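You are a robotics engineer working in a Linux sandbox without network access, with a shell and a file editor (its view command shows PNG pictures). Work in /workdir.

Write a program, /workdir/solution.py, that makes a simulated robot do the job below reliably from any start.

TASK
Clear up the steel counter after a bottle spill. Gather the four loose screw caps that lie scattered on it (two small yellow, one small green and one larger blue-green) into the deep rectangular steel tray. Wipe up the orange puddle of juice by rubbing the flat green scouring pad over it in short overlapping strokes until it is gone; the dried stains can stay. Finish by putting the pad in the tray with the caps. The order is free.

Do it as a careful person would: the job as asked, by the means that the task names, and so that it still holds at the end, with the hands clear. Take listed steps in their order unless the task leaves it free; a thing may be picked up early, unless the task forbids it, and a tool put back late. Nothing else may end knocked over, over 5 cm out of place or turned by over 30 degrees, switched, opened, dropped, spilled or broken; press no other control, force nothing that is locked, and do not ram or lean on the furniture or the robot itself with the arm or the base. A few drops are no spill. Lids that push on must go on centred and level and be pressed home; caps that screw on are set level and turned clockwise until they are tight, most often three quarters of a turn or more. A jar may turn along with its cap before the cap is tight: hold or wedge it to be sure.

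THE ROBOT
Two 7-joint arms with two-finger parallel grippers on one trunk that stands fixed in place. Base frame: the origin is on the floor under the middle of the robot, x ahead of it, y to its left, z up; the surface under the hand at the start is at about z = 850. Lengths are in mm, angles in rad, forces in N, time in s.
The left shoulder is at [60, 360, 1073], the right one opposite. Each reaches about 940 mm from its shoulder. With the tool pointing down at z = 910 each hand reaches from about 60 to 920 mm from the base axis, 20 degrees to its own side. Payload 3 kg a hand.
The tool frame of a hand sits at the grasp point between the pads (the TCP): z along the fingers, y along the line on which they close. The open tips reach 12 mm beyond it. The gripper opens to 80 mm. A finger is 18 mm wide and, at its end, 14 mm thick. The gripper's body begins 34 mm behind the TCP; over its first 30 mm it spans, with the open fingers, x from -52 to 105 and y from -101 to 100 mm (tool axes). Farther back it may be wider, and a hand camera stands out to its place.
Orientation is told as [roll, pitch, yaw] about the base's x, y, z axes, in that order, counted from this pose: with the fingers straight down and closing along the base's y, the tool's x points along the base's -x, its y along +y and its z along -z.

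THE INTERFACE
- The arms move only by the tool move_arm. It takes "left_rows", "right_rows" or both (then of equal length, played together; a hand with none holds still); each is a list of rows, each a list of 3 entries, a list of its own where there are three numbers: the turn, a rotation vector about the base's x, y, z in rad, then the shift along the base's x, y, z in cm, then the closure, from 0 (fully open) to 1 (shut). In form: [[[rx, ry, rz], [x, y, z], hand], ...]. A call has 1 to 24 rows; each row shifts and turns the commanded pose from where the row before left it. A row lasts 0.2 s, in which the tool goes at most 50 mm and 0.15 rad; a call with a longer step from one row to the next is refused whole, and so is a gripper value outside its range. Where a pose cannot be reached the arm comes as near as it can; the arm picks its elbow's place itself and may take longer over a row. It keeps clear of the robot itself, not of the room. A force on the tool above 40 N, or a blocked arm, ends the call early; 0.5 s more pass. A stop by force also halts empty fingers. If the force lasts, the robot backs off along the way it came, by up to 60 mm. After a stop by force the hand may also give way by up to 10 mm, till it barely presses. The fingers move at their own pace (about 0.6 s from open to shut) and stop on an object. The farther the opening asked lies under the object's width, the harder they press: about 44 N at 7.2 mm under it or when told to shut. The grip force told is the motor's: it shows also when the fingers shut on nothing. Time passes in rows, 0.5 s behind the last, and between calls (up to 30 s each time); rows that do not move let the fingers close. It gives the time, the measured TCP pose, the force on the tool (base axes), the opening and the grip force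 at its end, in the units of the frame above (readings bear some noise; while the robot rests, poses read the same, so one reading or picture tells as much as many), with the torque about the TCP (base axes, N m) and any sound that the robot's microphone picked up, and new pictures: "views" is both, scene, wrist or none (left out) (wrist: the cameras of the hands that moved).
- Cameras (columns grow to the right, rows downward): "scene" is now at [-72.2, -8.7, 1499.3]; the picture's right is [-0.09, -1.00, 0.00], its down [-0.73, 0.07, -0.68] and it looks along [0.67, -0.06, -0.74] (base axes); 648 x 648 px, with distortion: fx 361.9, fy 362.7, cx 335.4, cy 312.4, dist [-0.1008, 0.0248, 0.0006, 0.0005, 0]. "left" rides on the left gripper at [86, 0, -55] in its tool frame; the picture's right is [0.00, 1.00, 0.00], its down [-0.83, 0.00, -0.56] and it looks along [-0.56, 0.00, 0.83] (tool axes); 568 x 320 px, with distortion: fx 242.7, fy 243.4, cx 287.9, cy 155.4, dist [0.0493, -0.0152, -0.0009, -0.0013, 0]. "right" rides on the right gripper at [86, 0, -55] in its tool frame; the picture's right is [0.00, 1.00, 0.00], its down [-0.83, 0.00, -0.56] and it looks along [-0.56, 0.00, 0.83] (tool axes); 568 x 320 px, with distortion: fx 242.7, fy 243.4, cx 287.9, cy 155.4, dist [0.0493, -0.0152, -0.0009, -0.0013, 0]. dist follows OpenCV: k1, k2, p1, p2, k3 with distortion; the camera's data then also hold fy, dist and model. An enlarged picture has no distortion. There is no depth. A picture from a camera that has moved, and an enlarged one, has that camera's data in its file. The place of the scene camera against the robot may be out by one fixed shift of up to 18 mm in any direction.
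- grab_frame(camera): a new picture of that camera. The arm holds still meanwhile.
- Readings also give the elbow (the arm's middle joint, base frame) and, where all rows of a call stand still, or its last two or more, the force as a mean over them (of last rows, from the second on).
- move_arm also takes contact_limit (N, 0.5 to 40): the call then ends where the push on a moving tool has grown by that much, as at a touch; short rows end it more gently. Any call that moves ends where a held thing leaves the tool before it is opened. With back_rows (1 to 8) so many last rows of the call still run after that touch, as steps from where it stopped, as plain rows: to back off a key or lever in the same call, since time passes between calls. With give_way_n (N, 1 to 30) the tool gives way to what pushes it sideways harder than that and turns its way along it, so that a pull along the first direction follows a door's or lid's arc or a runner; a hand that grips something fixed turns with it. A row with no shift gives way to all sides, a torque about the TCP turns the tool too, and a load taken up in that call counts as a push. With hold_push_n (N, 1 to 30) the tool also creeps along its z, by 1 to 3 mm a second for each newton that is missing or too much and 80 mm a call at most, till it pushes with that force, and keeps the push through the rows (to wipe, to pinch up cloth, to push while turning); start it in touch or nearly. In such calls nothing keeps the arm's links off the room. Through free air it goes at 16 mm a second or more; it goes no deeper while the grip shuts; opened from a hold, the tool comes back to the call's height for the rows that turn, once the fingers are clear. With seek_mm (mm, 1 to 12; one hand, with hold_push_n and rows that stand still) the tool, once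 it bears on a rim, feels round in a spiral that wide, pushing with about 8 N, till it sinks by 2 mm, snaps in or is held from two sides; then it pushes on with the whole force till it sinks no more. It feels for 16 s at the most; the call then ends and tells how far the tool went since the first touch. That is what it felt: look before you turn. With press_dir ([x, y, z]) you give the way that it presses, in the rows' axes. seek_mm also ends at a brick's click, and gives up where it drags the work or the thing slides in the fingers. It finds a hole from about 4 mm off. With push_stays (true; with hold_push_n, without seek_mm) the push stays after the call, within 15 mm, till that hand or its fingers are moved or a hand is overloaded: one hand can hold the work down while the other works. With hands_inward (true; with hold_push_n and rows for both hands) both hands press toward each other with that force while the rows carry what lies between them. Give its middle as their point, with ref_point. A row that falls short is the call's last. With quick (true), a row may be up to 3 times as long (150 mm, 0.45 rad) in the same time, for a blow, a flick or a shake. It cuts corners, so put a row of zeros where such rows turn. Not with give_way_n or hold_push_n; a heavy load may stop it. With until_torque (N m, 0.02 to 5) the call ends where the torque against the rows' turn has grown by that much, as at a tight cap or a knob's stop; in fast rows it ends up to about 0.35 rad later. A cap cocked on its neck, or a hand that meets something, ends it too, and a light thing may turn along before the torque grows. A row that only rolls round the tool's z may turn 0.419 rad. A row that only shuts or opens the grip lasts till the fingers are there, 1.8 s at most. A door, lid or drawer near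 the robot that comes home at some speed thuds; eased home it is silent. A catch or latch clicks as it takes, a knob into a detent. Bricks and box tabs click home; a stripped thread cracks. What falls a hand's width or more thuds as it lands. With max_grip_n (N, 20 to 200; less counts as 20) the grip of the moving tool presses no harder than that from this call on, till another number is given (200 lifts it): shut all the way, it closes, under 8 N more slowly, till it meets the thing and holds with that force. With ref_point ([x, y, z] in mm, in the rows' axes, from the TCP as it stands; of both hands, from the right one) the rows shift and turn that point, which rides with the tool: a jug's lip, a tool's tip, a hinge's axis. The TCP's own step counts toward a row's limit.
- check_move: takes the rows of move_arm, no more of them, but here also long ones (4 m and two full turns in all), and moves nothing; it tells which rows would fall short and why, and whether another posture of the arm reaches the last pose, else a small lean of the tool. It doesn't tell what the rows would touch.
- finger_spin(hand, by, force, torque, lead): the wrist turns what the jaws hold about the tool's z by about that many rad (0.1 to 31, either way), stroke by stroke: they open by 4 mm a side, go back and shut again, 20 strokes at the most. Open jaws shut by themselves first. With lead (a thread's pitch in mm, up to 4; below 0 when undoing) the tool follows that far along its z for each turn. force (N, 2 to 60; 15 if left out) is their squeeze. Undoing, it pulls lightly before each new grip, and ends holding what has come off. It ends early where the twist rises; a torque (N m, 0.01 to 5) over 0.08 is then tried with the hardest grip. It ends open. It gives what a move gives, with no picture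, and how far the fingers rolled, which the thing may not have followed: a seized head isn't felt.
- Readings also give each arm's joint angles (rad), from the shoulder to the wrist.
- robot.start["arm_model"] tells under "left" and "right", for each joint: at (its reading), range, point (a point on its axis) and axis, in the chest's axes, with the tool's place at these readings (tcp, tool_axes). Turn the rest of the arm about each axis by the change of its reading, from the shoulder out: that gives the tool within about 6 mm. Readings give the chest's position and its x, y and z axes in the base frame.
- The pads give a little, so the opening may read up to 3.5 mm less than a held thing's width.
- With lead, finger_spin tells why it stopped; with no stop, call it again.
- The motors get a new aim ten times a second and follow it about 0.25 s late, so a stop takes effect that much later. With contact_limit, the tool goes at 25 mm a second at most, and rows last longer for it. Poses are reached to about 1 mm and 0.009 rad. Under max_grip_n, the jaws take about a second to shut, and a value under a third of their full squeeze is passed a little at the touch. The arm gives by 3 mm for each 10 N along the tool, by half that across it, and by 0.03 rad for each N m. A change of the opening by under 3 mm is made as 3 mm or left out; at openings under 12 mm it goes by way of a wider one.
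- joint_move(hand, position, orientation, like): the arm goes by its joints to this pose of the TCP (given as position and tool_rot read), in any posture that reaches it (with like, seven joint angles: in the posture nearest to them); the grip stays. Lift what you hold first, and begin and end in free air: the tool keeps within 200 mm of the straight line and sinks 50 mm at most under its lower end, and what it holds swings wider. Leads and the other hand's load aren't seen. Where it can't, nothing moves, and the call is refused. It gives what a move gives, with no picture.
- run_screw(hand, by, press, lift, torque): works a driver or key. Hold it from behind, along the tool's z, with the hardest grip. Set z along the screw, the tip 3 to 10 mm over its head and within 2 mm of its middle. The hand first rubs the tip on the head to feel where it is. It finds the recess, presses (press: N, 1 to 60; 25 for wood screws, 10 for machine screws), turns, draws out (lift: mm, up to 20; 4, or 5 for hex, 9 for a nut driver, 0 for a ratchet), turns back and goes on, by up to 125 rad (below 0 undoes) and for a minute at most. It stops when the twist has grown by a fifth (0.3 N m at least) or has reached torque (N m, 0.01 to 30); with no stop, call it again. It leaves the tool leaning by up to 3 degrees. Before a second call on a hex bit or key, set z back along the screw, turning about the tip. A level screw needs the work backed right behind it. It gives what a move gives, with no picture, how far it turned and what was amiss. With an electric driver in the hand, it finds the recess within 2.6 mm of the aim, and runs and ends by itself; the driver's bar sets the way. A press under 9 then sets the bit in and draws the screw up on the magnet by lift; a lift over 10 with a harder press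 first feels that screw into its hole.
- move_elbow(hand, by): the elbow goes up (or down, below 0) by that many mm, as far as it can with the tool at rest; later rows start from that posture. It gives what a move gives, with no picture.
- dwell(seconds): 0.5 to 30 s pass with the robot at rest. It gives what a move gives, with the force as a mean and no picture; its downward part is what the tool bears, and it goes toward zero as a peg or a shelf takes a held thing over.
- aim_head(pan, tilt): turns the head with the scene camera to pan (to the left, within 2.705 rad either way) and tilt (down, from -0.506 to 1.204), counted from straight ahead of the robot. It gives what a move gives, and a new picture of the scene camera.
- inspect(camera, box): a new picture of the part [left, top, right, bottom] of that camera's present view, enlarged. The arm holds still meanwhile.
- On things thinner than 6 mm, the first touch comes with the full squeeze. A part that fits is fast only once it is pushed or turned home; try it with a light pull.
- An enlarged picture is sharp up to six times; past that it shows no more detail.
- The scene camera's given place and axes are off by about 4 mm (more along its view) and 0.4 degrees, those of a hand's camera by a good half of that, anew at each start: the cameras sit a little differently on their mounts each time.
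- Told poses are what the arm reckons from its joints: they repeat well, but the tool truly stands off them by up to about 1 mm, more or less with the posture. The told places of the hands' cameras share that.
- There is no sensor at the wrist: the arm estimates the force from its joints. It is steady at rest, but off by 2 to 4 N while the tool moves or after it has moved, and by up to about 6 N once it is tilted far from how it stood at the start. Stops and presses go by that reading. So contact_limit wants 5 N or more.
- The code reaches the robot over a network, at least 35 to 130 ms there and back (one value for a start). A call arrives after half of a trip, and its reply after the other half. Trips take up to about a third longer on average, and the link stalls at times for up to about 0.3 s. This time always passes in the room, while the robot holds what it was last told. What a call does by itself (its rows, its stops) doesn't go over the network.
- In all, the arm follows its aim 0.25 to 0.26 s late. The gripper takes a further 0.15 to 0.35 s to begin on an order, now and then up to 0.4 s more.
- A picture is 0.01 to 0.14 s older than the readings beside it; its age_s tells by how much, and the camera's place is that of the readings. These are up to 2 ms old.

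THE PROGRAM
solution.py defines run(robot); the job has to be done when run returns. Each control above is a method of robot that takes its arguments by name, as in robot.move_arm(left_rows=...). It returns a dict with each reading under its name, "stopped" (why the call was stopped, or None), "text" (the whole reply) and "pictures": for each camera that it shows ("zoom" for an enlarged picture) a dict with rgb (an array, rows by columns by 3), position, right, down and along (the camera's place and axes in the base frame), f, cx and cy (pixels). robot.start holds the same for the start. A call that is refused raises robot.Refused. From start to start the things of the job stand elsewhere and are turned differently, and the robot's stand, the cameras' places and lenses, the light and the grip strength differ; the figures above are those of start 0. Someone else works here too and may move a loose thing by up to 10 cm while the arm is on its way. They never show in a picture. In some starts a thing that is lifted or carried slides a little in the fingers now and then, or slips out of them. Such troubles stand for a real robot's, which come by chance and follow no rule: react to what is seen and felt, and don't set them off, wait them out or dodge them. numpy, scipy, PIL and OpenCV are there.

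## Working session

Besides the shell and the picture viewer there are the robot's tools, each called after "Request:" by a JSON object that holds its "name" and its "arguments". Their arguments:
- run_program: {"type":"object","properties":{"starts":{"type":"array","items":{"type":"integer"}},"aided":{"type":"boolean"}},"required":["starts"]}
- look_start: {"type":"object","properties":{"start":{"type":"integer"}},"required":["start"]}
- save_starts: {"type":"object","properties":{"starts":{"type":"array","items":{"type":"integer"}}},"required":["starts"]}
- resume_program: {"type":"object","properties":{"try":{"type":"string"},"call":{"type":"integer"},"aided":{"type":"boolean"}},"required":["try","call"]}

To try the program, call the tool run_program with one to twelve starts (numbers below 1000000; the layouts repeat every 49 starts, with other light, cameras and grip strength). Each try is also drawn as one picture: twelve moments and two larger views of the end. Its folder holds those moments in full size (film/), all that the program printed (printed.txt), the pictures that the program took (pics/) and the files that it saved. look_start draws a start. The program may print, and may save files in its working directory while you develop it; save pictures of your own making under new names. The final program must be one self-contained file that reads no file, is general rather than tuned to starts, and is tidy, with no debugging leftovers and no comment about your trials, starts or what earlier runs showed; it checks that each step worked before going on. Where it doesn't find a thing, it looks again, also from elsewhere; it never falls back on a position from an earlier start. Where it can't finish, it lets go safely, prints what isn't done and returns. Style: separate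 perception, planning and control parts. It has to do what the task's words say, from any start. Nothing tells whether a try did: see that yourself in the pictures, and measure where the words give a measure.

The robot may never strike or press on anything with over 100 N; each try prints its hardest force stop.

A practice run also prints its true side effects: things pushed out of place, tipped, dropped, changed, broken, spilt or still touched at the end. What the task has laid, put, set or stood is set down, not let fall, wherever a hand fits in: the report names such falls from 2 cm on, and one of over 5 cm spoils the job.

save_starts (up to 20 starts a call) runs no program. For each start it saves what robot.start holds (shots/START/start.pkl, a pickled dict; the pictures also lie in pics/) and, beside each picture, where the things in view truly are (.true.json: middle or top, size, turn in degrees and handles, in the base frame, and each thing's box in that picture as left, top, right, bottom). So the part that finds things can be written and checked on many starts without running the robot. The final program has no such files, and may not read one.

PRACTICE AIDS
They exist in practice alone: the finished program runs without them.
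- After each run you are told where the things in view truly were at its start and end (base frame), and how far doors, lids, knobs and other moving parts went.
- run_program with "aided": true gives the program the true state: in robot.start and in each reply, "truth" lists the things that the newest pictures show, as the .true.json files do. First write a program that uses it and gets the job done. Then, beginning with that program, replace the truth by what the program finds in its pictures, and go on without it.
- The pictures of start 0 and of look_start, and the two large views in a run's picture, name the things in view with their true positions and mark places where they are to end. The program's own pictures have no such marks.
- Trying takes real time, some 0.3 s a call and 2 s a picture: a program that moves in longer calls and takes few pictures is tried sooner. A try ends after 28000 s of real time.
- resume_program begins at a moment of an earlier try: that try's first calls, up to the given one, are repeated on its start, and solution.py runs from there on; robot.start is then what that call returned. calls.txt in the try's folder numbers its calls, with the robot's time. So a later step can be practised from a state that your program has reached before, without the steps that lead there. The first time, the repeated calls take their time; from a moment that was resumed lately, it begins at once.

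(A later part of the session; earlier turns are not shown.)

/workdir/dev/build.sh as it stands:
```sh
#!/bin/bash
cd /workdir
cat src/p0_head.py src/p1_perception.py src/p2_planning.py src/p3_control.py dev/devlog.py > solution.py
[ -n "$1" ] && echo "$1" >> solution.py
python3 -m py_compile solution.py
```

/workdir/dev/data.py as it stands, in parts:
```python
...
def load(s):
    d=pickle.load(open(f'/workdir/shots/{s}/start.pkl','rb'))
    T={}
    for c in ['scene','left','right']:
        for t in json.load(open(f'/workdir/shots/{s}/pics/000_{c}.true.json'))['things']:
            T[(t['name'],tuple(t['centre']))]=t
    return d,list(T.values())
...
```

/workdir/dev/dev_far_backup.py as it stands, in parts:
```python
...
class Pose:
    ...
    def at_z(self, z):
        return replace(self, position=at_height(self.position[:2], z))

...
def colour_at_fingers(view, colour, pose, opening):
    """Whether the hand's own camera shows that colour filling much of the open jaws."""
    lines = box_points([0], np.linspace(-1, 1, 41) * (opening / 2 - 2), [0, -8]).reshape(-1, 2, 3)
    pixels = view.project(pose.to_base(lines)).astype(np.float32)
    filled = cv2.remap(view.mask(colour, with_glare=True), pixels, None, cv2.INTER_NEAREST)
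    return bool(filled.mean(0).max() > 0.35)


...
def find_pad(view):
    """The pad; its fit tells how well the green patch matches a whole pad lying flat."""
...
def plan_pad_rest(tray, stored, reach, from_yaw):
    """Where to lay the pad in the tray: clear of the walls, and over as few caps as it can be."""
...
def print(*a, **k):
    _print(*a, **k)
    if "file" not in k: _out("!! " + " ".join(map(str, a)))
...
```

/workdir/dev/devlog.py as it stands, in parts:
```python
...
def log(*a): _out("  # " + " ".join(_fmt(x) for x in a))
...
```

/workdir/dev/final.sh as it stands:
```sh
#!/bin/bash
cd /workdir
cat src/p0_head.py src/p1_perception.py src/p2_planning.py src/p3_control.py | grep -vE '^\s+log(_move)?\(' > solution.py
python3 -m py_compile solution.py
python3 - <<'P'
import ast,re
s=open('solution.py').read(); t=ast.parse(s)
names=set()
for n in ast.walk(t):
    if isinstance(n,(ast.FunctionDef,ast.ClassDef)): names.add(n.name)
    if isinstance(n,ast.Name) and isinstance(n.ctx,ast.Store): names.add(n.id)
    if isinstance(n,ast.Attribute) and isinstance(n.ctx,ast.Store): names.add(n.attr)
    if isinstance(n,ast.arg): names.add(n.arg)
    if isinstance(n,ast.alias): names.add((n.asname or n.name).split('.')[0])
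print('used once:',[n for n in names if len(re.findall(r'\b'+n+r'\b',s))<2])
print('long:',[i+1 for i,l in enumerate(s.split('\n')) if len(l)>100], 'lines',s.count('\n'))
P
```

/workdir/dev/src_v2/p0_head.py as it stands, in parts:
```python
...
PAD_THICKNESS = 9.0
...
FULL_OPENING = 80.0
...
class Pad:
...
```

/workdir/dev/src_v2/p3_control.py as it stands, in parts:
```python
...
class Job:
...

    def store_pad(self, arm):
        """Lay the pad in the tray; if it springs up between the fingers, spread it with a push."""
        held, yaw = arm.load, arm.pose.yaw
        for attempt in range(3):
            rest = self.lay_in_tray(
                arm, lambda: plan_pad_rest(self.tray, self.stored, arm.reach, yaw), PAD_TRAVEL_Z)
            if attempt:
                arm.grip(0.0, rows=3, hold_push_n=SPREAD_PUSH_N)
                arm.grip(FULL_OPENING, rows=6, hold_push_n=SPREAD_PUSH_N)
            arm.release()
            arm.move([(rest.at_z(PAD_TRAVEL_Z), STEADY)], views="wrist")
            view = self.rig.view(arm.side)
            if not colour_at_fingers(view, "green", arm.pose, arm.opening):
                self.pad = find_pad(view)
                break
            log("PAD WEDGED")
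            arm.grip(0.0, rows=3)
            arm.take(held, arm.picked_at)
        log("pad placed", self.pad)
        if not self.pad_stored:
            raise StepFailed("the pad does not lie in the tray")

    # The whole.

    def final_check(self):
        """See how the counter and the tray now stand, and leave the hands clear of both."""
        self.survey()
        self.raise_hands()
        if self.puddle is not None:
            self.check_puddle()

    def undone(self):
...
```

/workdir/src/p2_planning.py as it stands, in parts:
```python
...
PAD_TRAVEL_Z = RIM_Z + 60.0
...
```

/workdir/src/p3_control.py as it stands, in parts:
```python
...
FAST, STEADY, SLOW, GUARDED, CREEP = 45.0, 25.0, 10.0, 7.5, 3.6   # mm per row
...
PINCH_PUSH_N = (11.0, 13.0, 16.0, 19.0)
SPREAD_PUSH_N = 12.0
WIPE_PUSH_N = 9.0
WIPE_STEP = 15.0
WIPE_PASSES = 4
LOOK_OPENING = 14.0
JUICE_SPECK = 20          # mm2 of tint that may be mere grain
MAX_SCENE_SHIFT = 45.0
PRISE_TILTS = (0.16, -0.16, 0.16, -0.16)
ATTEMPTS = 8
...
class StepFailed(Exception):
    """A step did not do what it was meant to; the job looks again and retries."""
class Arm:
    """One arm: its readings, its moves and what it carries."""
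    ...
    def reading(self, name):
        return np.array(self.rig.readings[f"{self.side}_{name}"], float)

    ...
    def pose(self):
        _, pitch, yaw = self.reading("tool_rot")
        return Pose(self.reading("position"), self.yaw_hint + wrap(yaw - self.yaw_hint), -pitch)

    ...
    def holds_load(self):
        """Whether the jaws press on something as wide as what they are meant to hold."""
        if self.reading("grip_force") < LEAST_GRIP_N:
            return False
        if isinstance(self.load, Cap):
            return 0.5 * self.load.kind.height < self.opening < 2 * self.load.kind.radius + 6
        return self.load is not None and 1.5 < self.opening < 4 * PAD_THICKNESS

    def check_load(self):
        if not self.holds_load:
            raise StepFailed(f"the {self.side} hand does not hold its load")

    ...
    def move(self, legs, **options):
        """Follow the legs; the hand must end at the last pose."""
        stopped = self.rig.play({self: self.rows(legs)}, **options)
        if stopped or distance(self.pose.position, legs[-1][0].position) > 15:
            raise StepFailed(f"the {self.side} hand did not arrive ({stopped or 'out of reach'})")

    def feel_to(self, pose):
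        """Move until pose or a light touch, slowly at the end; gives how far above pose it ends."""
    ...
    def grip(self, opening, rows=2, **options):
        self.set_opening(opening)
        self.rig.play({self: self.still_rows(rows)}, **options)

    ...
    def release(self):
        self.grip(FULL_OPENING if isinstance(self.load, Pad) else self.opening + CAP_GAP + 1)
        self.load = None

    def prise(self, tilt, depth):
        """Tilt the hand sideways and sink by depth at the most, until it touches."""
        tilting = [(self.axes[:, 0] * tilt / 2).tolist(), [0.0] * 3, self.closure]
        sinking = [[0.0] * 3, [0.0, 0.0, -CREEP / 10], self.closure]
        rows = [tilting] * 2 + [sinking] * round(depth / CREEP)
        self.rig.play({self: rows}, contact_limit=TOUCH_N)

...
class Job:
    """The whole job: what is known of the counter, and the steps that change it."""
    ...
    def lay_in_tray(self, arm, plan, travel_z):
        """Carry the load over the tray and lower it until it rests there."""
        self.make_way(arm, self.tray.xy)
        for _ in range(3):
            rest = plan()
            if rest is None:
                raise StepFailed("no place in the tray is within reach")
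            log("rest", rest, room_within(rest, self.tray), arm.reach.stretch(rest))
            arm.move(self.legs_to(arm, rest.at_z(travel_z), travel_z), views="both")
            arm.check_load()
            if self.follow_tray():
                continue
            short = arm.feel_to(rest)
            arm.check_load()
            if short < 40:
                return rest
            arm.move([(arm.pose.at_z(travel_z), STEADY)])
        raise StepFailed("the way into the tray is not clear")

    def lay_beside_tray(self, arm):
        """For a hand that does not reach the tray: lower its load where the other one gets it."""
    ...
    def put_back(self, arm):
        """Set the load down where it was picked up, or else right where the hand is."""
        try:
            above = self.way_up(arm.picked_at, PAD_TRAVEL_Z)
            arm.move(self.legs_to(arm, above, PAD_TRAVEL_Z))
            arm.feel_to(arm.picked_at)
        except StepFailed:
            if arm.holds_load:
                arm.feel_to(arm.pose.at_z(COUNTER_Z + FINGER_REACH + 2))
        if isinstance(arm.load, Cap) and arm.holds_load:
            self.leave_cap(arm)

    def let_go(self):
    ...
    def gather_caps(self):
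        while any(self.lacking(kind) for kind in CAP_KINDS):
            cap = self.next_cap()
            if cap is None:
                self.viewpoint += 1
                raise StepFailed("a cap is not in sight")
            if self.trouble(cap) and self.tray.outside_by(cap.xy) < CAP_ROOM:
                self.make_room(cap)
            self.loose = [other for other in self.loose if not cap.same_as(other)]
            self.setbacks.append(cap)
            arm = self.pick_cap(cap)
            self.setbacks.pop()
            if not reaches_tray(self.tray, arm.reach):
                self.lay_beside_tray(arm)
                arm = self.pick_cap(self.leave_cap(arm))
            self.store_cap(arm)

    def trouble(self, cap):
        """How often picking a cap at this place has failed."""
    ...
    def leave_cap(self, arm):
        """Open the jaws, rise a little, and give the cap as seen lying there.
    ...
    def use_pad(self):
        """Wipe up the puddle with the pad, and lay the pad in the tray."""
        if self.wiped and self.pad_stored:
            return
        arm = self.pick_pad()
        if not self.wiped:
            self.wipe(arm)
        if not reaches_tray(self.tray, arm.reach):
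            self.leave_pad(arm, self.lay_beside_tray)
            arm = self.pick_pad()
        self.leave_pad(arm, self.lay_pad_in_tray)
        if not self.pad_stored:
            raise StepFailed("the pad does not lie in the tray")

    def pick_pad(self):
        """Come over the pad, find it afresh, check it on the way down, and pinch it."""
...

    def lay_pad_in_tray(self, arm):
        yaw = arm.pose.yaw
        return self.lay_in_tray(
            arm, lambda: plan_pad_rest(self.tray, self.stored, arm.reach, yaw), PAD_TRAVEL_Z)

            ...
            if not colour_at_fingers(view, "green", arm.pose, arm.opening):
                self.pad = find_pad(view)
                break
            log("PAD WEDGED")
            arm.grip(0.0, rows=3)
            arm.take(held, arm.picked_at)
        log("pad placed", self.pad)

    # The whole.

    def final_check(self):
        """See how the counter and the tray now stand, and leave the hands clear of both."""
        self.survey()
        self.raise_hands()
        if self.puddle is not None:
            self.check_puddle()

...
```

View /tmp/m1.png

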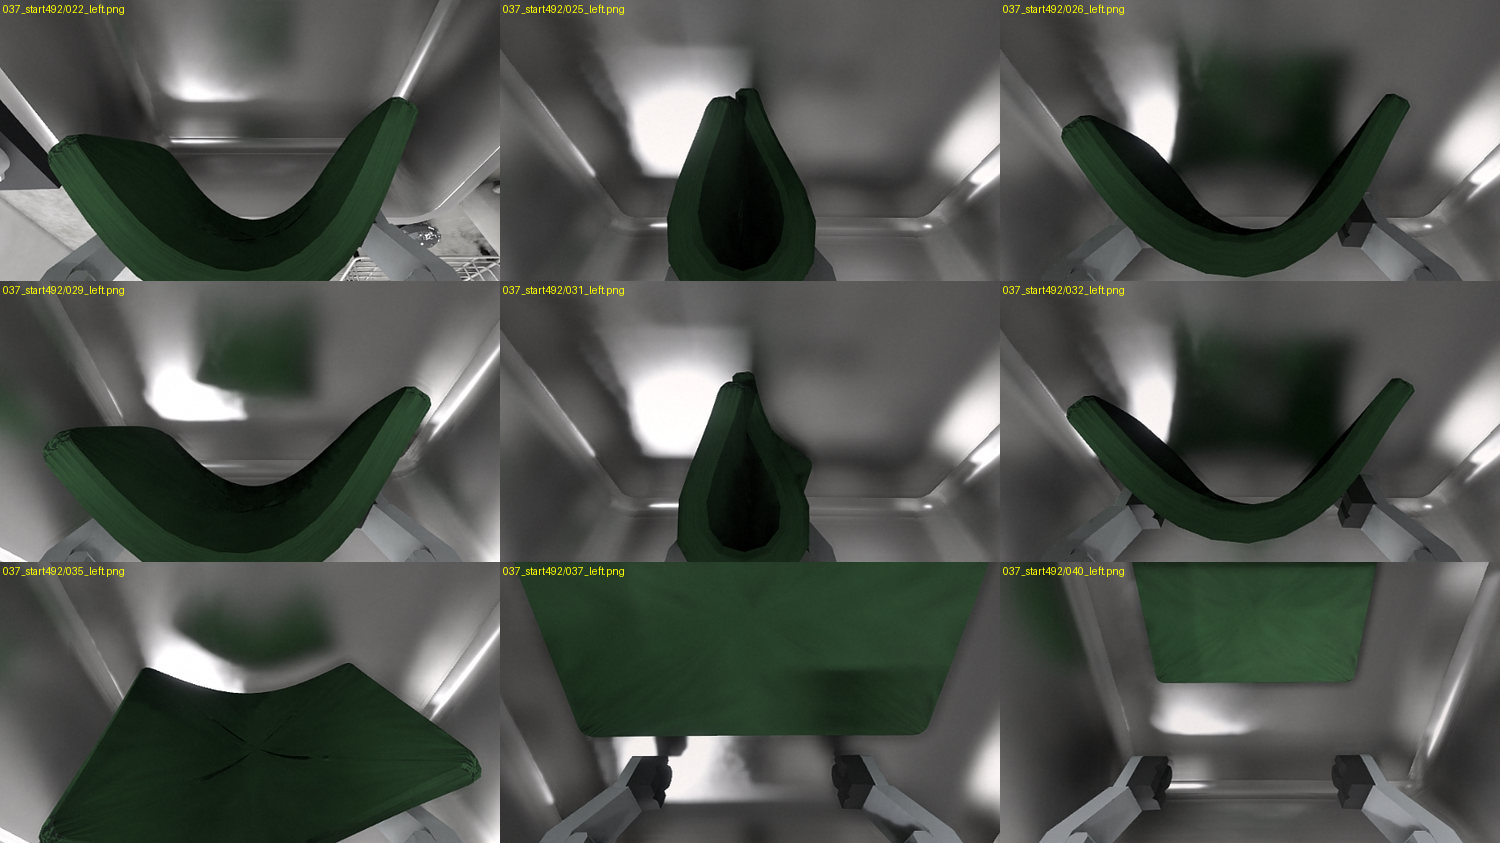

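```bash
cd /workdir; grep -h "pad placed" runs/0{29,32,33,34}*/log.txt | awk '{print $NF}' | sed 's/.*\///' | sort -n | tr '\n' ' '; echo
python3 - <<'E'
p='src/p3_control.py'; s=open(p).read()
a=s.index("    def lay_pad_in_tray(self, arm):"); b=s.index("    # The whole.")
s=s[:a]+'''    def store_pad(self, arm):
        yaw = arm.pose.yaw
        self.lay_in_tray(
            arm, lambda: plan_pad_rest(self.tray, self.stored, arm.reach, yaw), PAD_TRAVEL_Z)
        self.leave_pad(arm)
        if not self.pad_stored:
            raise StepFailed("the pad does not lie in the tray")

    def leave_pad(self, arm):
        """Open the jaws, rise, and see the pad lie there.

        A pad that comes along is worked loose just above its place, by shutting and opening.
        """
        down = arm.pose
        arm.release()
        for attempt in range(3):
            if attempt:
                log("PAD WEDGED")
                arm.feel_to(down.at_z(down.position[2] + 20))
                for opening in (0.0, FULL_OPENING) * 4:
                    arm.grip(opening)
            arm.move([(down.at_z(PAD_TRAVEL_Z), STEADY)], views="wrist")
            view = self.rig.view(arm.side)
            clings = colour_at_fingers(view, "green", arm.pose, arm.opening)
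            self.pad = None if clings else find_pad(view)
            log("pad placed", self.pad)
            if self.pad:
                return
        raise StepFailed("the pad is not where it was laid down")

'''+s[b:]
s=s.replace('''            self.leave_pad(arm, self.lay_beside_tray)
            arm = self.pick_pad()
        self.leave_pad(arm, self.lay_pad_in_tray)
        if not self.pad_stored:
            raise StepFailed("the pad does not lie in the tray")
''','''            self.lay_beside_tray(arm)
            self.leave_pad(arm)
            arm = self.pick_pad()
        self.store_pad(arm)
''')
s=s.replace('''        arm.feel_to(rest)
        arm.check_load()
        return rest

    def put_back''','''        arm.feel_to(rest)
        arm.check_load()

    def put_back''')
s=s.replace('''        if isinstance(arm.load, Cap) and arm.holds_load:
            self.leave_cap(arm)
''','''        if arm.holds_load:
            leave = self.leave_cap if isinstance(arm.load, Cap) else self.leave_pad
            leave(arm)
''')
s=s.replace("SPREAD_PUSH_N = 12.0\n","")
open(p,'w').write(s)
E
cat > dev/t_leave.py <<'E'

def run(robot):
    import pickle
    base = pickle.load(open('/workdir/shots/0/start.pkl','rb')) if False else None
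    st = robot.start
    st.setdefault('arm_model', {'left': {'point': [[0, 360, 0]]}, 'right': {'point': [[0, -360, 0]]}})
    if not st.get('pictures'):
        st['pictures'] = robot.grab_frame(camera='scene')['pictures']
    job = Job(robot)
    arm = job.rig.arms[0]
    arm.yaw_hint = float(arm.reading('tool_rot')[2])
    arm.load = Pad(np.zeros(2), 0.0)
    if arm.pose.position[2] > 900:
        z = 876.0
        real = Arm.pose.fget
        first = [True]
        def fake(self):
            p = real(self)
            if first[0] and self is arm:
                first[0] = False
                return p.at_z(z)
            return p
        Arm.pose = property(fake)
    job.leave_pad(arm)
    print(open('log.txt').read())
E
dev/build.sh; cat dev/t_leave.py >> solution.py
```

```text
0.51 0.55 0.55 0.56 0.56 0.60 0.63 0.64 0.64 0.64 0.66 0.67 0.67 0.68 0.69 0.71 0.73 0.73 0.74 0.76 0.77 0.77 0.77 0.78 0.78 0.79 0.84 0.85 0.85 0.86 0.87 0.88 0.88 0.89 0.89 0.89 0.90 0.91 0.91 0.92 0.92 0.92 0.93 0.93 0.93 0.93 0.93 0.95 0.95 0.96 
```

Request:
{"name": "resume_program", "arguments": {"try": "020_start492", "call": 15, "aided": true}}

```text
start 492: the program ran to its end; ended at 74 s after 12 calls; force stops 0; side effects: scouring pad was laid on the spill, not wiped over it; picture: runs/038_start492/film.png
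truly, at the start (base frame, mm): lid middle [498.0, 80.0, 855.0], turned -90.0 degrees; steel pan middle [650.0, -155.0, 900.0], turned -2.0 degrees; lid middle [528.0, -400.0, 855.0], turned -90.0 degrees; lid middle [628.0, -410.0, 861.0], turned -90.0 degrees; lid middle [598.0, 90.0, 855.0], turned -90.0 degrees; scouring pad middle [700.0, 170.0, 855.0]; mug middle [940.0, -330.0, 1497.0], turned -140.0 degrees
truly, at the end (base frame, mm): lid middle [498.0, 80.0, 855.0], turned -90.0 degrees; steel pan middle [650.0, -155.0, 900.0], turned -2.0 degrees; lid middle [528.0, -400.0, 855.0], turned -90.0 degrees; lid middle [628.0, -410.0, 861.0], turned -90.0 degrees; lid middle [598.0, 90.0, 855.0], turned -90.0 degrees; scouring pad middle [618.0, -106.0, 859.0]; hand scoop middle [958.0, -170.0, 871.0], turned -85.0 degrees; nail brush middle [738.0, -550.0, 867.0], turned -102.0 degrees; used mug middle [988.0, -370.0, 897.0], turned 110.0 degrees; fridge power switch middle [414.0, 90.0, 714.0], turned to 9.0 degrees (shut -9.0, open 9.0)
truly, parts that move: fridge power switch turns from -9 (shut) to 9 (open) degrees: 9 at the start, 9 to 9 on the way, 9 at the end; fridge thermostat dial turns from -60 (shut) to 60 (open) degrees: 0 at the start, 0 to 0 on the way, 0 at the end
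[29] t=45.5 l Pose[ 629.6 -168.9 1009.8]y-92l6 F=[ 0.7 -0.9 -0.1] w=79.9 g=0.1  
[38] t=46.2 l Pose[ 629.6 -168.9 1010.8]y-92l6 F=[ 0.6 -1.1 -0.4] w=79.9 g=0.3  
      T lid[498, 80, 855] steel[650, -155, 900]y-2 lid[528, -400, 855] lid[628, -410, 861] lid[598, 90, 855] scour[632, -171, 1000]
  # pad placed None
  # PAD WEDGED
[101] t=51.8 l Pose[ 629.6 -169.   895.7]y-92l6 F=[ 0.9 -0.3  0.6] w=79.9 g=0.7 cont8.0 
[167] t=55.6 l Pose[ 629.7 -169.1  896.2]y-92l6 F=[ 0.9 -0.4  0.8] w=3.0 g=33.6  
[194] t=57.4 l Pose[ 629.9 -169.2  896.4]y-92l6 F=[ 1.  -0.4  0.5] w=79.9 g=0.0  
[254] t=60.5 l Pose[ 629.9 -168.9  896.1]y-92l6 F=[ 1.  -1.4  0.9] w=3.0 g=33.1  
[280] t=62.3 l Pose[ 629.8 -168.9  896.2]y-92l6 F=[ 1.  -1.4  0.7] w=79.9 g=0.1  
[338] t=65.7 l Pose[ 629.8 -168.9  896.5]y-92l6 F=[ 1.1 -1.5  0.9] w=3.0 g=33.6  
[367] t=67.7 l Pose[ 629.9 -169.   895.9]y-92l6 F=[ 0.1 -1.5  0.4] w=79.9 g=0.1  
[420] t=70.8 l Pose[ 629.9 -169.   896.4]y-92l6 F=[ 0.2 -1.4  0.8] w=3.0 g=33.2  
[450] t=72.6 l Pose[ 629.6 -168.8  895.5]y-92l6 F=[ 0.6 -1.3  0.8] w=79.9 g=0.0  
[472] t=74.3 l Pose[ 629.9 -168.9 1010.4]y-91l6 F=[ 0.7 -0.6  0.5] w=79.9 g=0.1  
      T lid[498, 80, 855] steel[650, -155, 900]y-2 lid[528, -400, 855] lid[628, -410, 861] lid[598, 90, 855] scour[618, -106, 859]
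  # pad placed Pad[ 614.6 -132.1]178.1/0.49
```

Request:
{"name": "resume_program", "arguments": {"try": "030_start925554", "call": 62, "aided": true}}

```text
start 925554: the program ran to its end; ended at 201 s after 13 calls; force stops 0; side effects: none; picture: runs/039_start925554/film.png
truly, at the start (base frame, mm): lid middle [421.0, 80.0, 855.0], turned -90.0 degrees; steel pan middle [529.0, -165.0, 900.0], turned -103.0 degrees; lid middle [451.0, -400.0, 855.0], turned -90.0 degrees; lid middle [551.0, -410.0, 861.0], turned -90.0 degrees; lid middle [521.0, 90.0, 855.0], turned -90.0 degrees; scouring pad middle [700.0, 170.0, 855.0]; dinner plate middle [1000.0, 140.0, 1462.0], turned -113.0 degrees; teaspoon middle [831.0, 300.0, 857.0], turned -80.0 degrees; dinner plate middle [1000.0, 140.0, 1469.0], turned -69.0 degrees; dinner plate middle [1000.0, 140.0, 1475.0], turned -88.0 degrees; dinner plate middle [1000.0, 140.0, 1481.0], turned -115.0 degrees; clear tub lid middle [981.0, 290.0, 956.0], turned -87.0 degrees
truly, at the end (base frame, mm): lid middle [522.0, -118.0, 859.0], turned 117.0 degrees; steel pan middle [529.0, -165.0, 900.0], turned -103.0 degrees; lid middle [594.0, -119.0, 865.0], turned -180.0 degrees; lid middle [500.0, -281.0, 859.0], turned -91.0 degrees; scouring pad middle [527.0, -222.0, 862.0]; hand scoop middle [881.0, -170.0, 871.0], turned -85.0 degrees; nail brush middle [661.0, -550.0, 867.0], turned -102.0 degrees; fridge power switch middle [414.0, 90.0, 714.0], turned to 9.0 degrees (shut -9.0, open 9.0); used mug middle [911.0, -370.0, 897.0], turned 110.0 degrees
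truly, parts that move: fridge power switch turns from -9 (shut) to 9 (open) degrees: 9 at the start, 9 to 9 on the way, 9 at the end; first fridge door turns from 0 (shut) to 105 (open) degrees: 0 at the start, 0 to 0 on the way, 0 at the end; fridge thermostat dial turns from -60 (shut) to 60 (open) degrees: 0 at the start, 0 to 0 on the way, 0 at the end
[50] t=178.1 l Pose[ 534.7 -190.2  873.8]y-12l0 F=[ 1.9 -1.4  3.9] w=79.6 g=0.0  
[69] t=179.8 l Pose[ 534.1 -189.7 1010.4]y-12l0 F=[ 1.3 -0.3 -1.4] w=79.6 g=0.1  
      T lid[522, -118, 859] steel[529, -165, 900]y-103 lid[478, -182, 859] lid[594, -119, 865] lid[508, -255, 859] scour[544, -179, 972]
  # pad placed None
  # PAD WEDGED
[137] t=185.5 l Pose[ 535.1 -189.5  892.1]y-12l0 F=[ 1.5 -0.5  0. ] w=79.6 g=0.0 cont8.0 
[168] t=187.1 l Pose[ 535.1 -189.5  892.2]y-12l0 F=[ 1.4 -0.5 -0.1] w=0.0 g=27.8  
[170] t=188.7 l Pose[ 535.1 -189.5  892.2]y-12l0 F=[ 1.6 -0.6 -0.1] w=79.6 g=0.0  
[172] t=190.7 l Pose[ 535.1 -189.5  892.2]y-12l0 F=[ 1.3 -0.4  0. ] w=0.0 g=29.0  
[174] t=192.2 l Pose[ 535.1 -189.5  892.2]y-12l0 F=[ 1.4 -0.6 -0.1] w=79.9 g=0.1  
[176] t=194.2 l Pose[ 535.1 -189.5  892.2]y-12l0 F=[ 1.3 -0.5  0. ] w=0.0 g=29.7  
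[178] t=196.0 l Pose[ 535.1 -189.6  892.2]y-12l0 F=[ 1.5 -0.6 -0.1] w=79.9 g=0.2  
[180] t=197.8 l Pose[ 535.1 -189.5  892.2]y-12l0 F=[ 1.2 -0.5  0. ] w=0.0 g=27.3  
[183] t=199.6 l Pose[ 535.1 -189.5  892.2]y-12l0 F=[ 1.4 -0.6 -0.1] w=79.6 g=0.1  
[185] t=201.1 l Pose[ 533.9 -189.7 1010.2]y-12l0 F=[ 1.  -1.1 -0.7] w=79.6 g=0.0  
      T lid[522, -118, 859] steel[529, -165, 900]y-103 lid[594, -119, 865] lid[500, -281, 859] scour[527, -222, 862]
  # pad placed Pad[ 529.2 -221.9]167.4/0.85
```

Request:
{"name": "resume_program", "arguments": {"try": "035_start925554", "call": 74, "aided": true}}

```text
start 925554: the program ran to its end; ended at 257 s after 22 calls; force stops 0; side effects: none; picture: runs/040_start925554/film.png
truly, at the start (base frame, mm): lid middle [421.0, 80.0, 855.0], turned -90.0 degrees; steel pan middle [529.0, -165.0, 900.0], turned -103.0 degrees; lid middle [451.0, -400.0, 855.0], turned -90.0 degrees; lid middle [551.0, -410.0, 861.0], turned -90.0 degrees; lid middle [521.0, 90.0, 855.0], turned -90.0 degrees; scouring pad middle [700.0, 170.0, 855.0]; dinner plate middle [1000.0, 140.0, 1462.0], turned -113.0 degrees; teaspoon middle [831.0, 300.0, 857.0], turned -80.0 degrees; dinner plate middle [1000.0, 140.0, 1469.0], turned -69.0 degrees; dinner plate middle [1000.0, 140.0, 1475.0], turned -88.0 degrees; dinner plate middle [1000.0, 140.0, 1481.0], turned -115.0 degrees; clear tub lid middle [981.0, 290.0, 956.0], turned -87.0 degrees
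truly, at the end (base frame, mm): lid middle [522.0, -115.0, 859.0], turned 122.0 degrees; steel pan middle [529.0, -165.0, 900.0], turned -103.0 degrees; lid middle [595.0, -113.0, 865.0], turned 179.0 degrees; lid middle [508.0, -255.0, 859.0], turned -103.0 degrees; scouring pad middle [539.0, -178.0, 864.0]; hand scoop middle [881.0, -170.0, 871.0], turned -85.0 degrees; nail brush middle [661.0, -550.0, 867.0], turned -102.0 degrees; fridge power switch middle [414.0, 90.0, 714.0], turned to 9.0 degrees (shut -9.0, open 9.0); used mug middle [911.0, -370.0, 897.0], turned 110.0 degrees
truly, parts that move: fridge power switch turns from -9 (shut) to 9 (open) degrees: 9 at the start, 9 to 9 on the way, 9 at the end; first fridge door turns from 0 (shut) to 105 (open) degrees: 0 at the start, 0 to 0 on the way, 0 at the end; fridge thermostat dial turns from -60 (shut) to 60 (open) degrees: 0 at the start, 0 to 0 on the way, 0 at the end
[362] t=199.0 l Pose[ 534.9 -189.9 1013.7]y-12l0 F=[-0.1 -0.2  2.6] w=79.9 g=0.0  
[369] t=199.8 l Pose[ 534.7 -190.9 1010.6]y-12l0 F=[0.  0.2 3.4] w=79.9 g=0.2  
      T lid[522, -118, 859] steel[529, -165, 900]y-103 lid[480, -182, 859] lid[593, -117, 865] lid[508, -255, 859] scour[536, -191, 1011]
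  # pad placed None
  # PAD WEDGED
[421] t=205.3 l Pose[ 534.5 -190.7  895.9]y-12l0 F=[ 2.3 -0.3  0.5] w=79.9 g=0.0 cont8.0 
[498] t=211.1 l Pose[ 534.7 -190.4  895.2]y-12l0 F=[ 2.1 -0.4  0.5] w=4.1 g=14.0  
[521] t=212.9 l Pose[ 534.7 -190.4  895.2]y-12l0 F=[ 2.3 -0.3  0.4] w=79.9 g=0.0  
[595] t=218.7 l Pose[ 534.8 -190.4  895.1]y-12l0 F=[ 2.3 -0.4  0.5] w=4.1 g=13.6  
[618] t=220.4 l Pose[ 534.7 -190.4  895.1]y-12l0 F=[ 2.2 -0.5  0.4] w=79.9 g=0.1  
[681] t=224.8 l Pose[ 534.8 -190.5  895.2]y-12l0 F=[ 1.5 -0.9  0.2] w=2.7 g=38.2  
[705] t=226.6 l Pose[ 534.8 -190.5  895.2]y-12l0 F=[ 1.5 -1.   0.2] w=79.6 g=1.1  
[760] t=230.6 l Pose[ 534.9 -190.5  895.1]y-12l0 F=[ 1.5 -1.2  0.3] w=2.7 g=38.2  
[779] t=232.6 l Pose[ 534.8 -190.5  895.1]y-12l0 F=[ 1.5 -0.9  0.1] w=79.9 g=0.8  
[791] t=234.1 l Pose[ 534.5 -189.4 1010.1]y-12l0 F=[ 1.8 -0.2 -0.1] w=79.9 g=0.7  
      T lid[522, -118, 859] steel[529, -165, 900]y-103 lid[480, -182, 859] lid[593, -117, 865] lid[508, -255, 859] scour[543, -189, 1000]
  # pad placed None
  # PAD WEDGED
[828] t=239.7 l Pose[ 535.  -191.3  895.4]y-12l0 F=[1.9 0.  3.1] w=79.9 g=0.6 cont8.0 
[865] t=243.3 l Pose[ 535.  -191.3  895.7]y-12l0 F=[2.  0.4 3.2] w=2.7 g=38.6  
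[886] t=245.3 l Pose[ 535.  -191.3  895.7]y-12l0 F=[2.  0.3 3.2] w=79.9 g=0.1  
[894] t=246.8 l Pose[ 535.  -191.4  895.7]y-12l0 F=[2.  0.4 3.1] w=0.0 g=27.5  
[895] t=248.6 l Pose[ 535.  -191.4  895.7]y-12l0 F=[2.  0.3 3. ] w=79.9 g=0.0  
[896] t=250.4 l Pose[ 535.  -191.4  895.8]y-12l0 F=[2.  0.5 3.1] w=0.0 g=27.8  
[898] t=252.2 l Pose[ 535.  -191.4  895.8]y-12l0 F=[2.1 0.5 3.1] w=79.6 g=0.0  
[899] t=254.0 l Pose[ 535.  -191.4  895.7]y-12l0 F=[2.1 0.4 3.2] w=0.0 g=29.0  
[901] t=255.6 l Pose[ 535.  -191.4  895.8]y-12l0 F=[1.9 0.3 3.1] w=79.9 g=0.0  
[903] t=257.1 l Pose[ 534.  -190.4 1010.1]y-12l0 F=[ 1.2 -0.5  0.5] w=79.9 g=0.0  
      T lid[522, -115, 859] steel[529, -165, 900]y-103 lid[595, -113, 865] lid[508, -255, 859] scour[539, -178, 864]
  # pad placed Pad[ 543.2 -166.1]168.0/0.61
```

```bash
cd /workdir; python3 - <<'E'
p='src/p3_control.py'; s=open(p).read()
old='''                for opening in (0.0, FULL_OPENING) * 4:
                    arm.grip(opening)
'''
assert old in s
s=s.replace(old,'''                arm.work_loose()
''')
old='''    def prise(self, tilt, depth):'''
s=s.replace(old,'''    def work_loose(self):
        """Shut and open the jaws, again and again until they shut on nothing."""
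        for _ in range(LOOSENING_STROKES):
            self.grip(0.0)
            empty = self.opening < EMPTY_OPENING
            self.grip(FULL_OPENING)
            if empty:
                return

'''+old)
s=s.replace("LOOK_OPENING = 14.0\n","LOOK_OPENING = 14.0\nEMPTY_OPENING = 1.5\nLOOSENING_STROKES = 10\n")
s=s.replace("return self.load is not None and 1.5 < self.opening < 4 * PAD_THICKNESS","return self.load is not None and EMPTY_OPENING < self.opening < 4 * PAD_THICKNESS")
s=s.replace("A pad that comes along is worked loose just above its place, by shutting and opening.","A pad that comes along is taken down again and worked loose just above its place.")
open(p,'w').write(s)
E
grep -n "def leave_pad" -A24 src/p3_control.py; dev/build.sh; cat dev/t_leave.py >> solution.py
```

```text
693:    def leave_pad(self, arm):
694-        """Open the jaws, rise, and see the pad lie there.
695-
696-        A pad that comes along is taken down again and worked loose just above its place.
697-        """
698-        down = arm.pose
699-        arm.release()
700-        for attempt in range(3):
701-            if attempt:
702-                log("PAD WEDGED")
703-                arm.feel_to(down.at_z(down.position[2] + 20))
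704-                arm.work_loose()
705-            arm.move([(down.at_z(PAD_TRAVEL_Z), STEADY)], views="wrist")
706-            view = self.rig.view(arm.side)
707-            clings = colour_at_fingers(view, "green", arm.pose, arm.opening)
708-            self.pad = None if clings else find_pad(view)
709-            log("pad placed", self.pad)
710-            if self.pad:
711-                return
712-        raise StepFailed("the pad is not where it was laid down")
713-
714-    # The whole.
715-
716-    def final_check(self):
717-        """See how the counter and the tray now stand, and leave the hands clear of both."""
```

Request:
{"name": "resume_program", "arguments": {"try": "035_start925554", "call": 74, "aided": true}}

```text
start 925554: the program ran to its end; ended at 242 s after 16 calls; force stops 0; side effects: none; picture: runs/041_start925554/film.png
truly, at the start (base frame, mm): lid middle [421.0, 80.0, 855.0], turned -90.0 degrees; steel pan middle [529.0, -165.0, 900.0], turned -103.0 degrees; lid middle [451.0, -400.0, 855.0], turned -90.0 degrees; lid middle [551.0, -410.0, 861.0], turned -90.0 degrees; lid middle [521.0, 90.0, 855.0], turned -90.0 degrees; scouring pad middle [700.0, 170.0, 855.0]; dinner plate middle [1000.0, 140.0, 1462.0], turned -113.0 degrees; teaspoon middle [831.0, 300.0, 857.0], turned -80.0 degrees; dinner plate middle [1000.0, 140.0, 1469.0], turned -69.0 degrees; dinner plate middle [1000.0, 140.0, 1475.0], turned -88.0 degrees; dinner plate middle [1000.0, 140.0, 1481.0], turned -115.0 degrees; clear tub lid middle [981.0, 290.0, 956.0], turned -87.0 degrees
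truly, at the end (base frame, mm): lid middle [522.0, -114.0, 859.0], turned 123.0 degrees; steel pan middle [529.0, -165.0, 900.0], turned -103.0 degrees; lid middle [597.0, -109.0, 865.0], turned -178.0 degrees; lid middle [508.0, -255.0, 859.0], turned -103.0 degrees; scouring pad middle [539.0, -178.0, 864.0]; hand scoop middle [881.0, -170.0, 871.0], turned -85.0 degrees; nail brush middle [661.0, -550.0, 867.0], turned -102.0 degrees; fridge power switch middle [414.0, 90.0, 714.0], turned to 9.0 degrees (shut -9.0, open 9.0); used mug middle [911.0, -370.0, 897.0], turned 110.0 degrees
truly, parts that move: kitchen scale tare button slides from 0 (shut) to 2 (open) mm: -0 at the start, -0 to -0 on the way, -0 at the end; fridge power switch turns from -9 (shut) to 9 (open) degrees: 9 at the start, 9 to 9 on the way, 9 at the end; fridge thermostat dial turns from -60 (shut) to 60 (open) degrees: 0 at the start, 0 to 0 on the way, 0 at the end; first fridge door turns from 0 (shut) to 105 (open) degrees: 0 at the start, 0 to 0 on the way, 0 at the end
[717] t=199.0 l Pose[ 534.9 -189.9 1013.7]y-12l0 F=[-0.1 -0.2  2.4] w=79.9 g=0.0  
[721] t=199.8 l Pose[ 534.7 -190.9 1010.6]y-12l0 F=[0.  0.2 3.4] w=79.9 g=0.2  
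      T lid[522, -118, 859] steel[529, -165, 900]y-103 lid[480, -182, 859] lid[593, -117, 865] lid[508, -255, 859] scour[536, -191, 1011]
  # pad placed None
  # PAD WEDGED
[751] t=205.3 l Pose[ 534.5 -190.7  895.9]y-12l0 F=[ 2.3 -0.3  0.5] w=79.9 g=0.0 cont8.0 
[800] t=211.1 l Pose[ 534.7 -190.4  895.2]y-12l0 F=[ 2.1 -0.4  0.5] w=4.1 g=14.0  
[810] t=212.9 l Pose[ 534.7 -190.4  895.2]y-12l0 F=[ 2.3 -0.3  0.4] w=79.9 g=0.0  
[849] t=218.7 l Pose[ 534.8 -190.4  895.1]y-12l0 F=[ 2.3 -0.4  0.5] w=4.1 g=13.6  
[860] t=220.4 l Pose[ 534.7 -190.4  895.1]y-12l0 F=[ 2.2 -0.5  0.4] w=79.9 g=0.1  
[890] t=224.8 l Pose[ 534.8 -190.5  895.2]y-12l0 F=[ 1.5 -0.9  0.2] w=2.7 g=38.2  
[903] t=226.6 l Pose[ 534.8 -190.5  895.2]y-12l0 F=[ 1.5 -1.   0.2] w=79.6 g=1.1  
[937] t=230.6 l Pose[ 534.9 -190.5  895.1]y-12l0 F=[ 1.5 -1.2  0.3] w=2.7 g=38.2  
[954] t=232.6 l Pose[ 534.8 -190.5  895.1]y-12l0 F=[ 1.5 -0.9  0.1] w=79.9 g=0.8  
[983] t=235.7 l Pose[ 534.9 -190.5  895. ]y-12l0 F=[ 1.5 -0.8  0.3] w=2.7 g=38.2  
[1001] t=237.7 l Pose[ 534.9 -190.6  895. ]y-12l0 F=[ 1.4 -1.2  0.2] w=79.9 g=0.0  
[1008] t=239.3 l Pose[ 534.9 -190.5  895. ]y-12l0 F=[ 1.5 -1.1  0.5] w=0.0 g=27.3  
[1009] t=240.9 l Pose[ 534.9 -190.5  895.1]y-12l0 F=[ 1.3 -1.1  0.4] w=79.9 g=0.0  
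[1010] t=242.4 l Pose[ 534.4 -190.2 1011.1]y-12l0 F=[ 1.3 -0.3  1.6] w=79.9 g=0.1  
      T lid[522, -114, 859] steel[529, -165, 900]y-103 lid[480, -182, 859] lid[597, -109, 865] lid[508, -255, 859] scour[539, -178, 864]
  # pad placed Pad[ 542.7 -164.5]169.3/0.60
```

Request:
{"name": "resume_program", "arguments": {"try": "030_start925554", "call": 62, "aided": true}}

```text
start 925554: the program ran to its end; ended at 191 s after 7 calls; force stops 0; side effects: none; picture: runs/042_start925554/film.png
truly, at the start (base frame, mm): lid middle [421.0, 80.0, 855.0], turned -90.0 degrees; steel pan middle [529.0, -165.0, 900.0], turned -103.0 degrees; lid middle [451.0, -400.0, 855.0], turned -90.0 degrees; lid middle [551.0, -410.0, 861.0], turned -90.0 degrees; lid middle [521.0, 90.0, 855.0], turned -90.0 degrees; scouring pad middle [700.0, 170.0, 855.0]; dinner plate middle [1000.0, 140.0, 1462.0], turned -113.0 degrees; teaspoon middle [831.0, 300.0, 857.0], turned -80.0 degrees; dinner plate middle [1000.0, 140.0, 1469.0], turned -69.0 degrees; dinner plate middle [1000.0, 140.0, 1475.0], turned -88.0 degrees; dinner plate middle [1000.0, 140.0, 1481.0], turned -115.0 degrees; clear tub lid middle [981.0, 290.0, 956.0], turned -87.0 degrees
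truly, at the end (base frame, mm): lid middle [522.0, -118.0, 859.0], turned 116.0 degrees; steel pan middle [529.0, -165.0, 900.0], turned -103.0 degrees; lid middle [594.0, -119.0, 865.0], turned -180.0 degrees; lid middle [501.0, -281.0, 859.0], turned -91.0 degrees; scouring pad middle [527.0, -222.0, 862.0]; hand scoop middle [881.0, -170.0, 871.0], turned -85.0 degrees; nail brush middle [661.0, -550.0, 867.0], turned -102.0 degrees; fridge power switch middle [414.0, 90.0, 714.0], turned to 9.0 degrees (shut -9.0, open 9.0); used mug middle [911.0, -370.0, 897.0], turned 110.0 degrees
truly, parts that move: kitchen scale tare button slides from 0 (shut) to 2 (open) mm: -0 at the start, -0 to -0 on the way, -0 at the end; fridge power switch turns from -9 (shut) to 9 (open) degrees: 9 at the start, 9 to 9 on the way, 9 at the end; fridge thermostat dial turns from -60 (shut) to 60 (open) degrees: 0 at the start, 0 to 0 on the way, 0 at the end; first fridge door turns from 0 (shut) to 105 (open) degrees: 0 at the start, 0 to 0 on the way, 0 at the end
[522] t=178.1 l Pose[ 534.7 -190.2  873.8]y-12l0 F=[ 1.9 -1.5  4. ] w=79.6 g=0.0  
[537] t=179.8 l Pose[ 534.1 -189.6 1009.6]y-12l0 F=[ 1.5 -0.3 -1. ] w=79.6 g=0.1  
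      T lid[522, -118, 859] steel[529, -165, 900]y-103 lid[478, -183, 859] lid[594, -119, 865] lid[508, -255, 859] scour[544, -178, 971]
  # pad placed None
  # PAD WEDGED
[570] t=185.4 l Pose[ 535.2 -189.7  893.8]y-12l0 F=[ 2.4 -0.6  0.3] w=79.6 g=0.0 cont8.0 
[582] t=187.0 l Pose[ 534.9 -189.7  894. ]y-12l0 F=[ 1.8 -0.1  0.3] w=0.0 g=27.9  
[583] t=188.8 l Pose[ 534.9 -189.7  894. ]y-12l0 F=[ 1.8 -0.5  0.3] w=79.6 g=0.0  
[585] t=190.5 l Pose[ 534.3 -189.6 1010.5]y-12l0 F=[ 0.5 -1.2 -0.1] w=79.6 g=0.0  
      T lid[522, -118, 859] steel[529, -165, 900]y-103 lid[477, -184, 859] lid[594, -119, 865] lid[501, -281, 859] scour[527, -222, 862]
  # pad placed Pad[ 529.4 -221.4]168.8/0.85
```

```bash
cd /workdir; dev/final.sh; cp solution.py dev/final_v3.py; grep -nE "log\(|log_move|truth|open\(|exp_|dev_" solution.py; tail -5 solution.py; python3 -c "
for s in (70937,412037,5433,88148,661057,240132,31417,777001,150550,9090,503311,64283): print(s, s%49)"; ls runs | sed 's/.*_start//' | sort -un | tr '\n' ' '
```

```text
used once: []
long: [] lines 1540
206:        self.log_grey = np.log(rgb.mean(2) + 0.05)
        print("Not done: " + "; ".join(self.undone()) + ".")


def run(robot):
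    Job(robot).run()
70937 34
412037 45
5433 43
88148 46
661057 47
240132 32
31417 8
777001 8
150550 22
9090 25
503311 32
64283 44
0 1 2 3 4 5 6 7 9 11 12 14 17 18 23 25 26 27 28 29 38 137 492 541 545 597 965 1006 1028 1030 1033 1042 1091 2021 2712 3061 3805 3854 4979 7015 9825 12309 16353 29441 30394 35585 38081 44562 58717 58880 77779 104583 196052 220028 245180 252794 267791 268284 272012 277906 343068 343367 396863 398067 441084 451310 451359 600026 604919 710537 731004 784068 888884 925554 979979 
```

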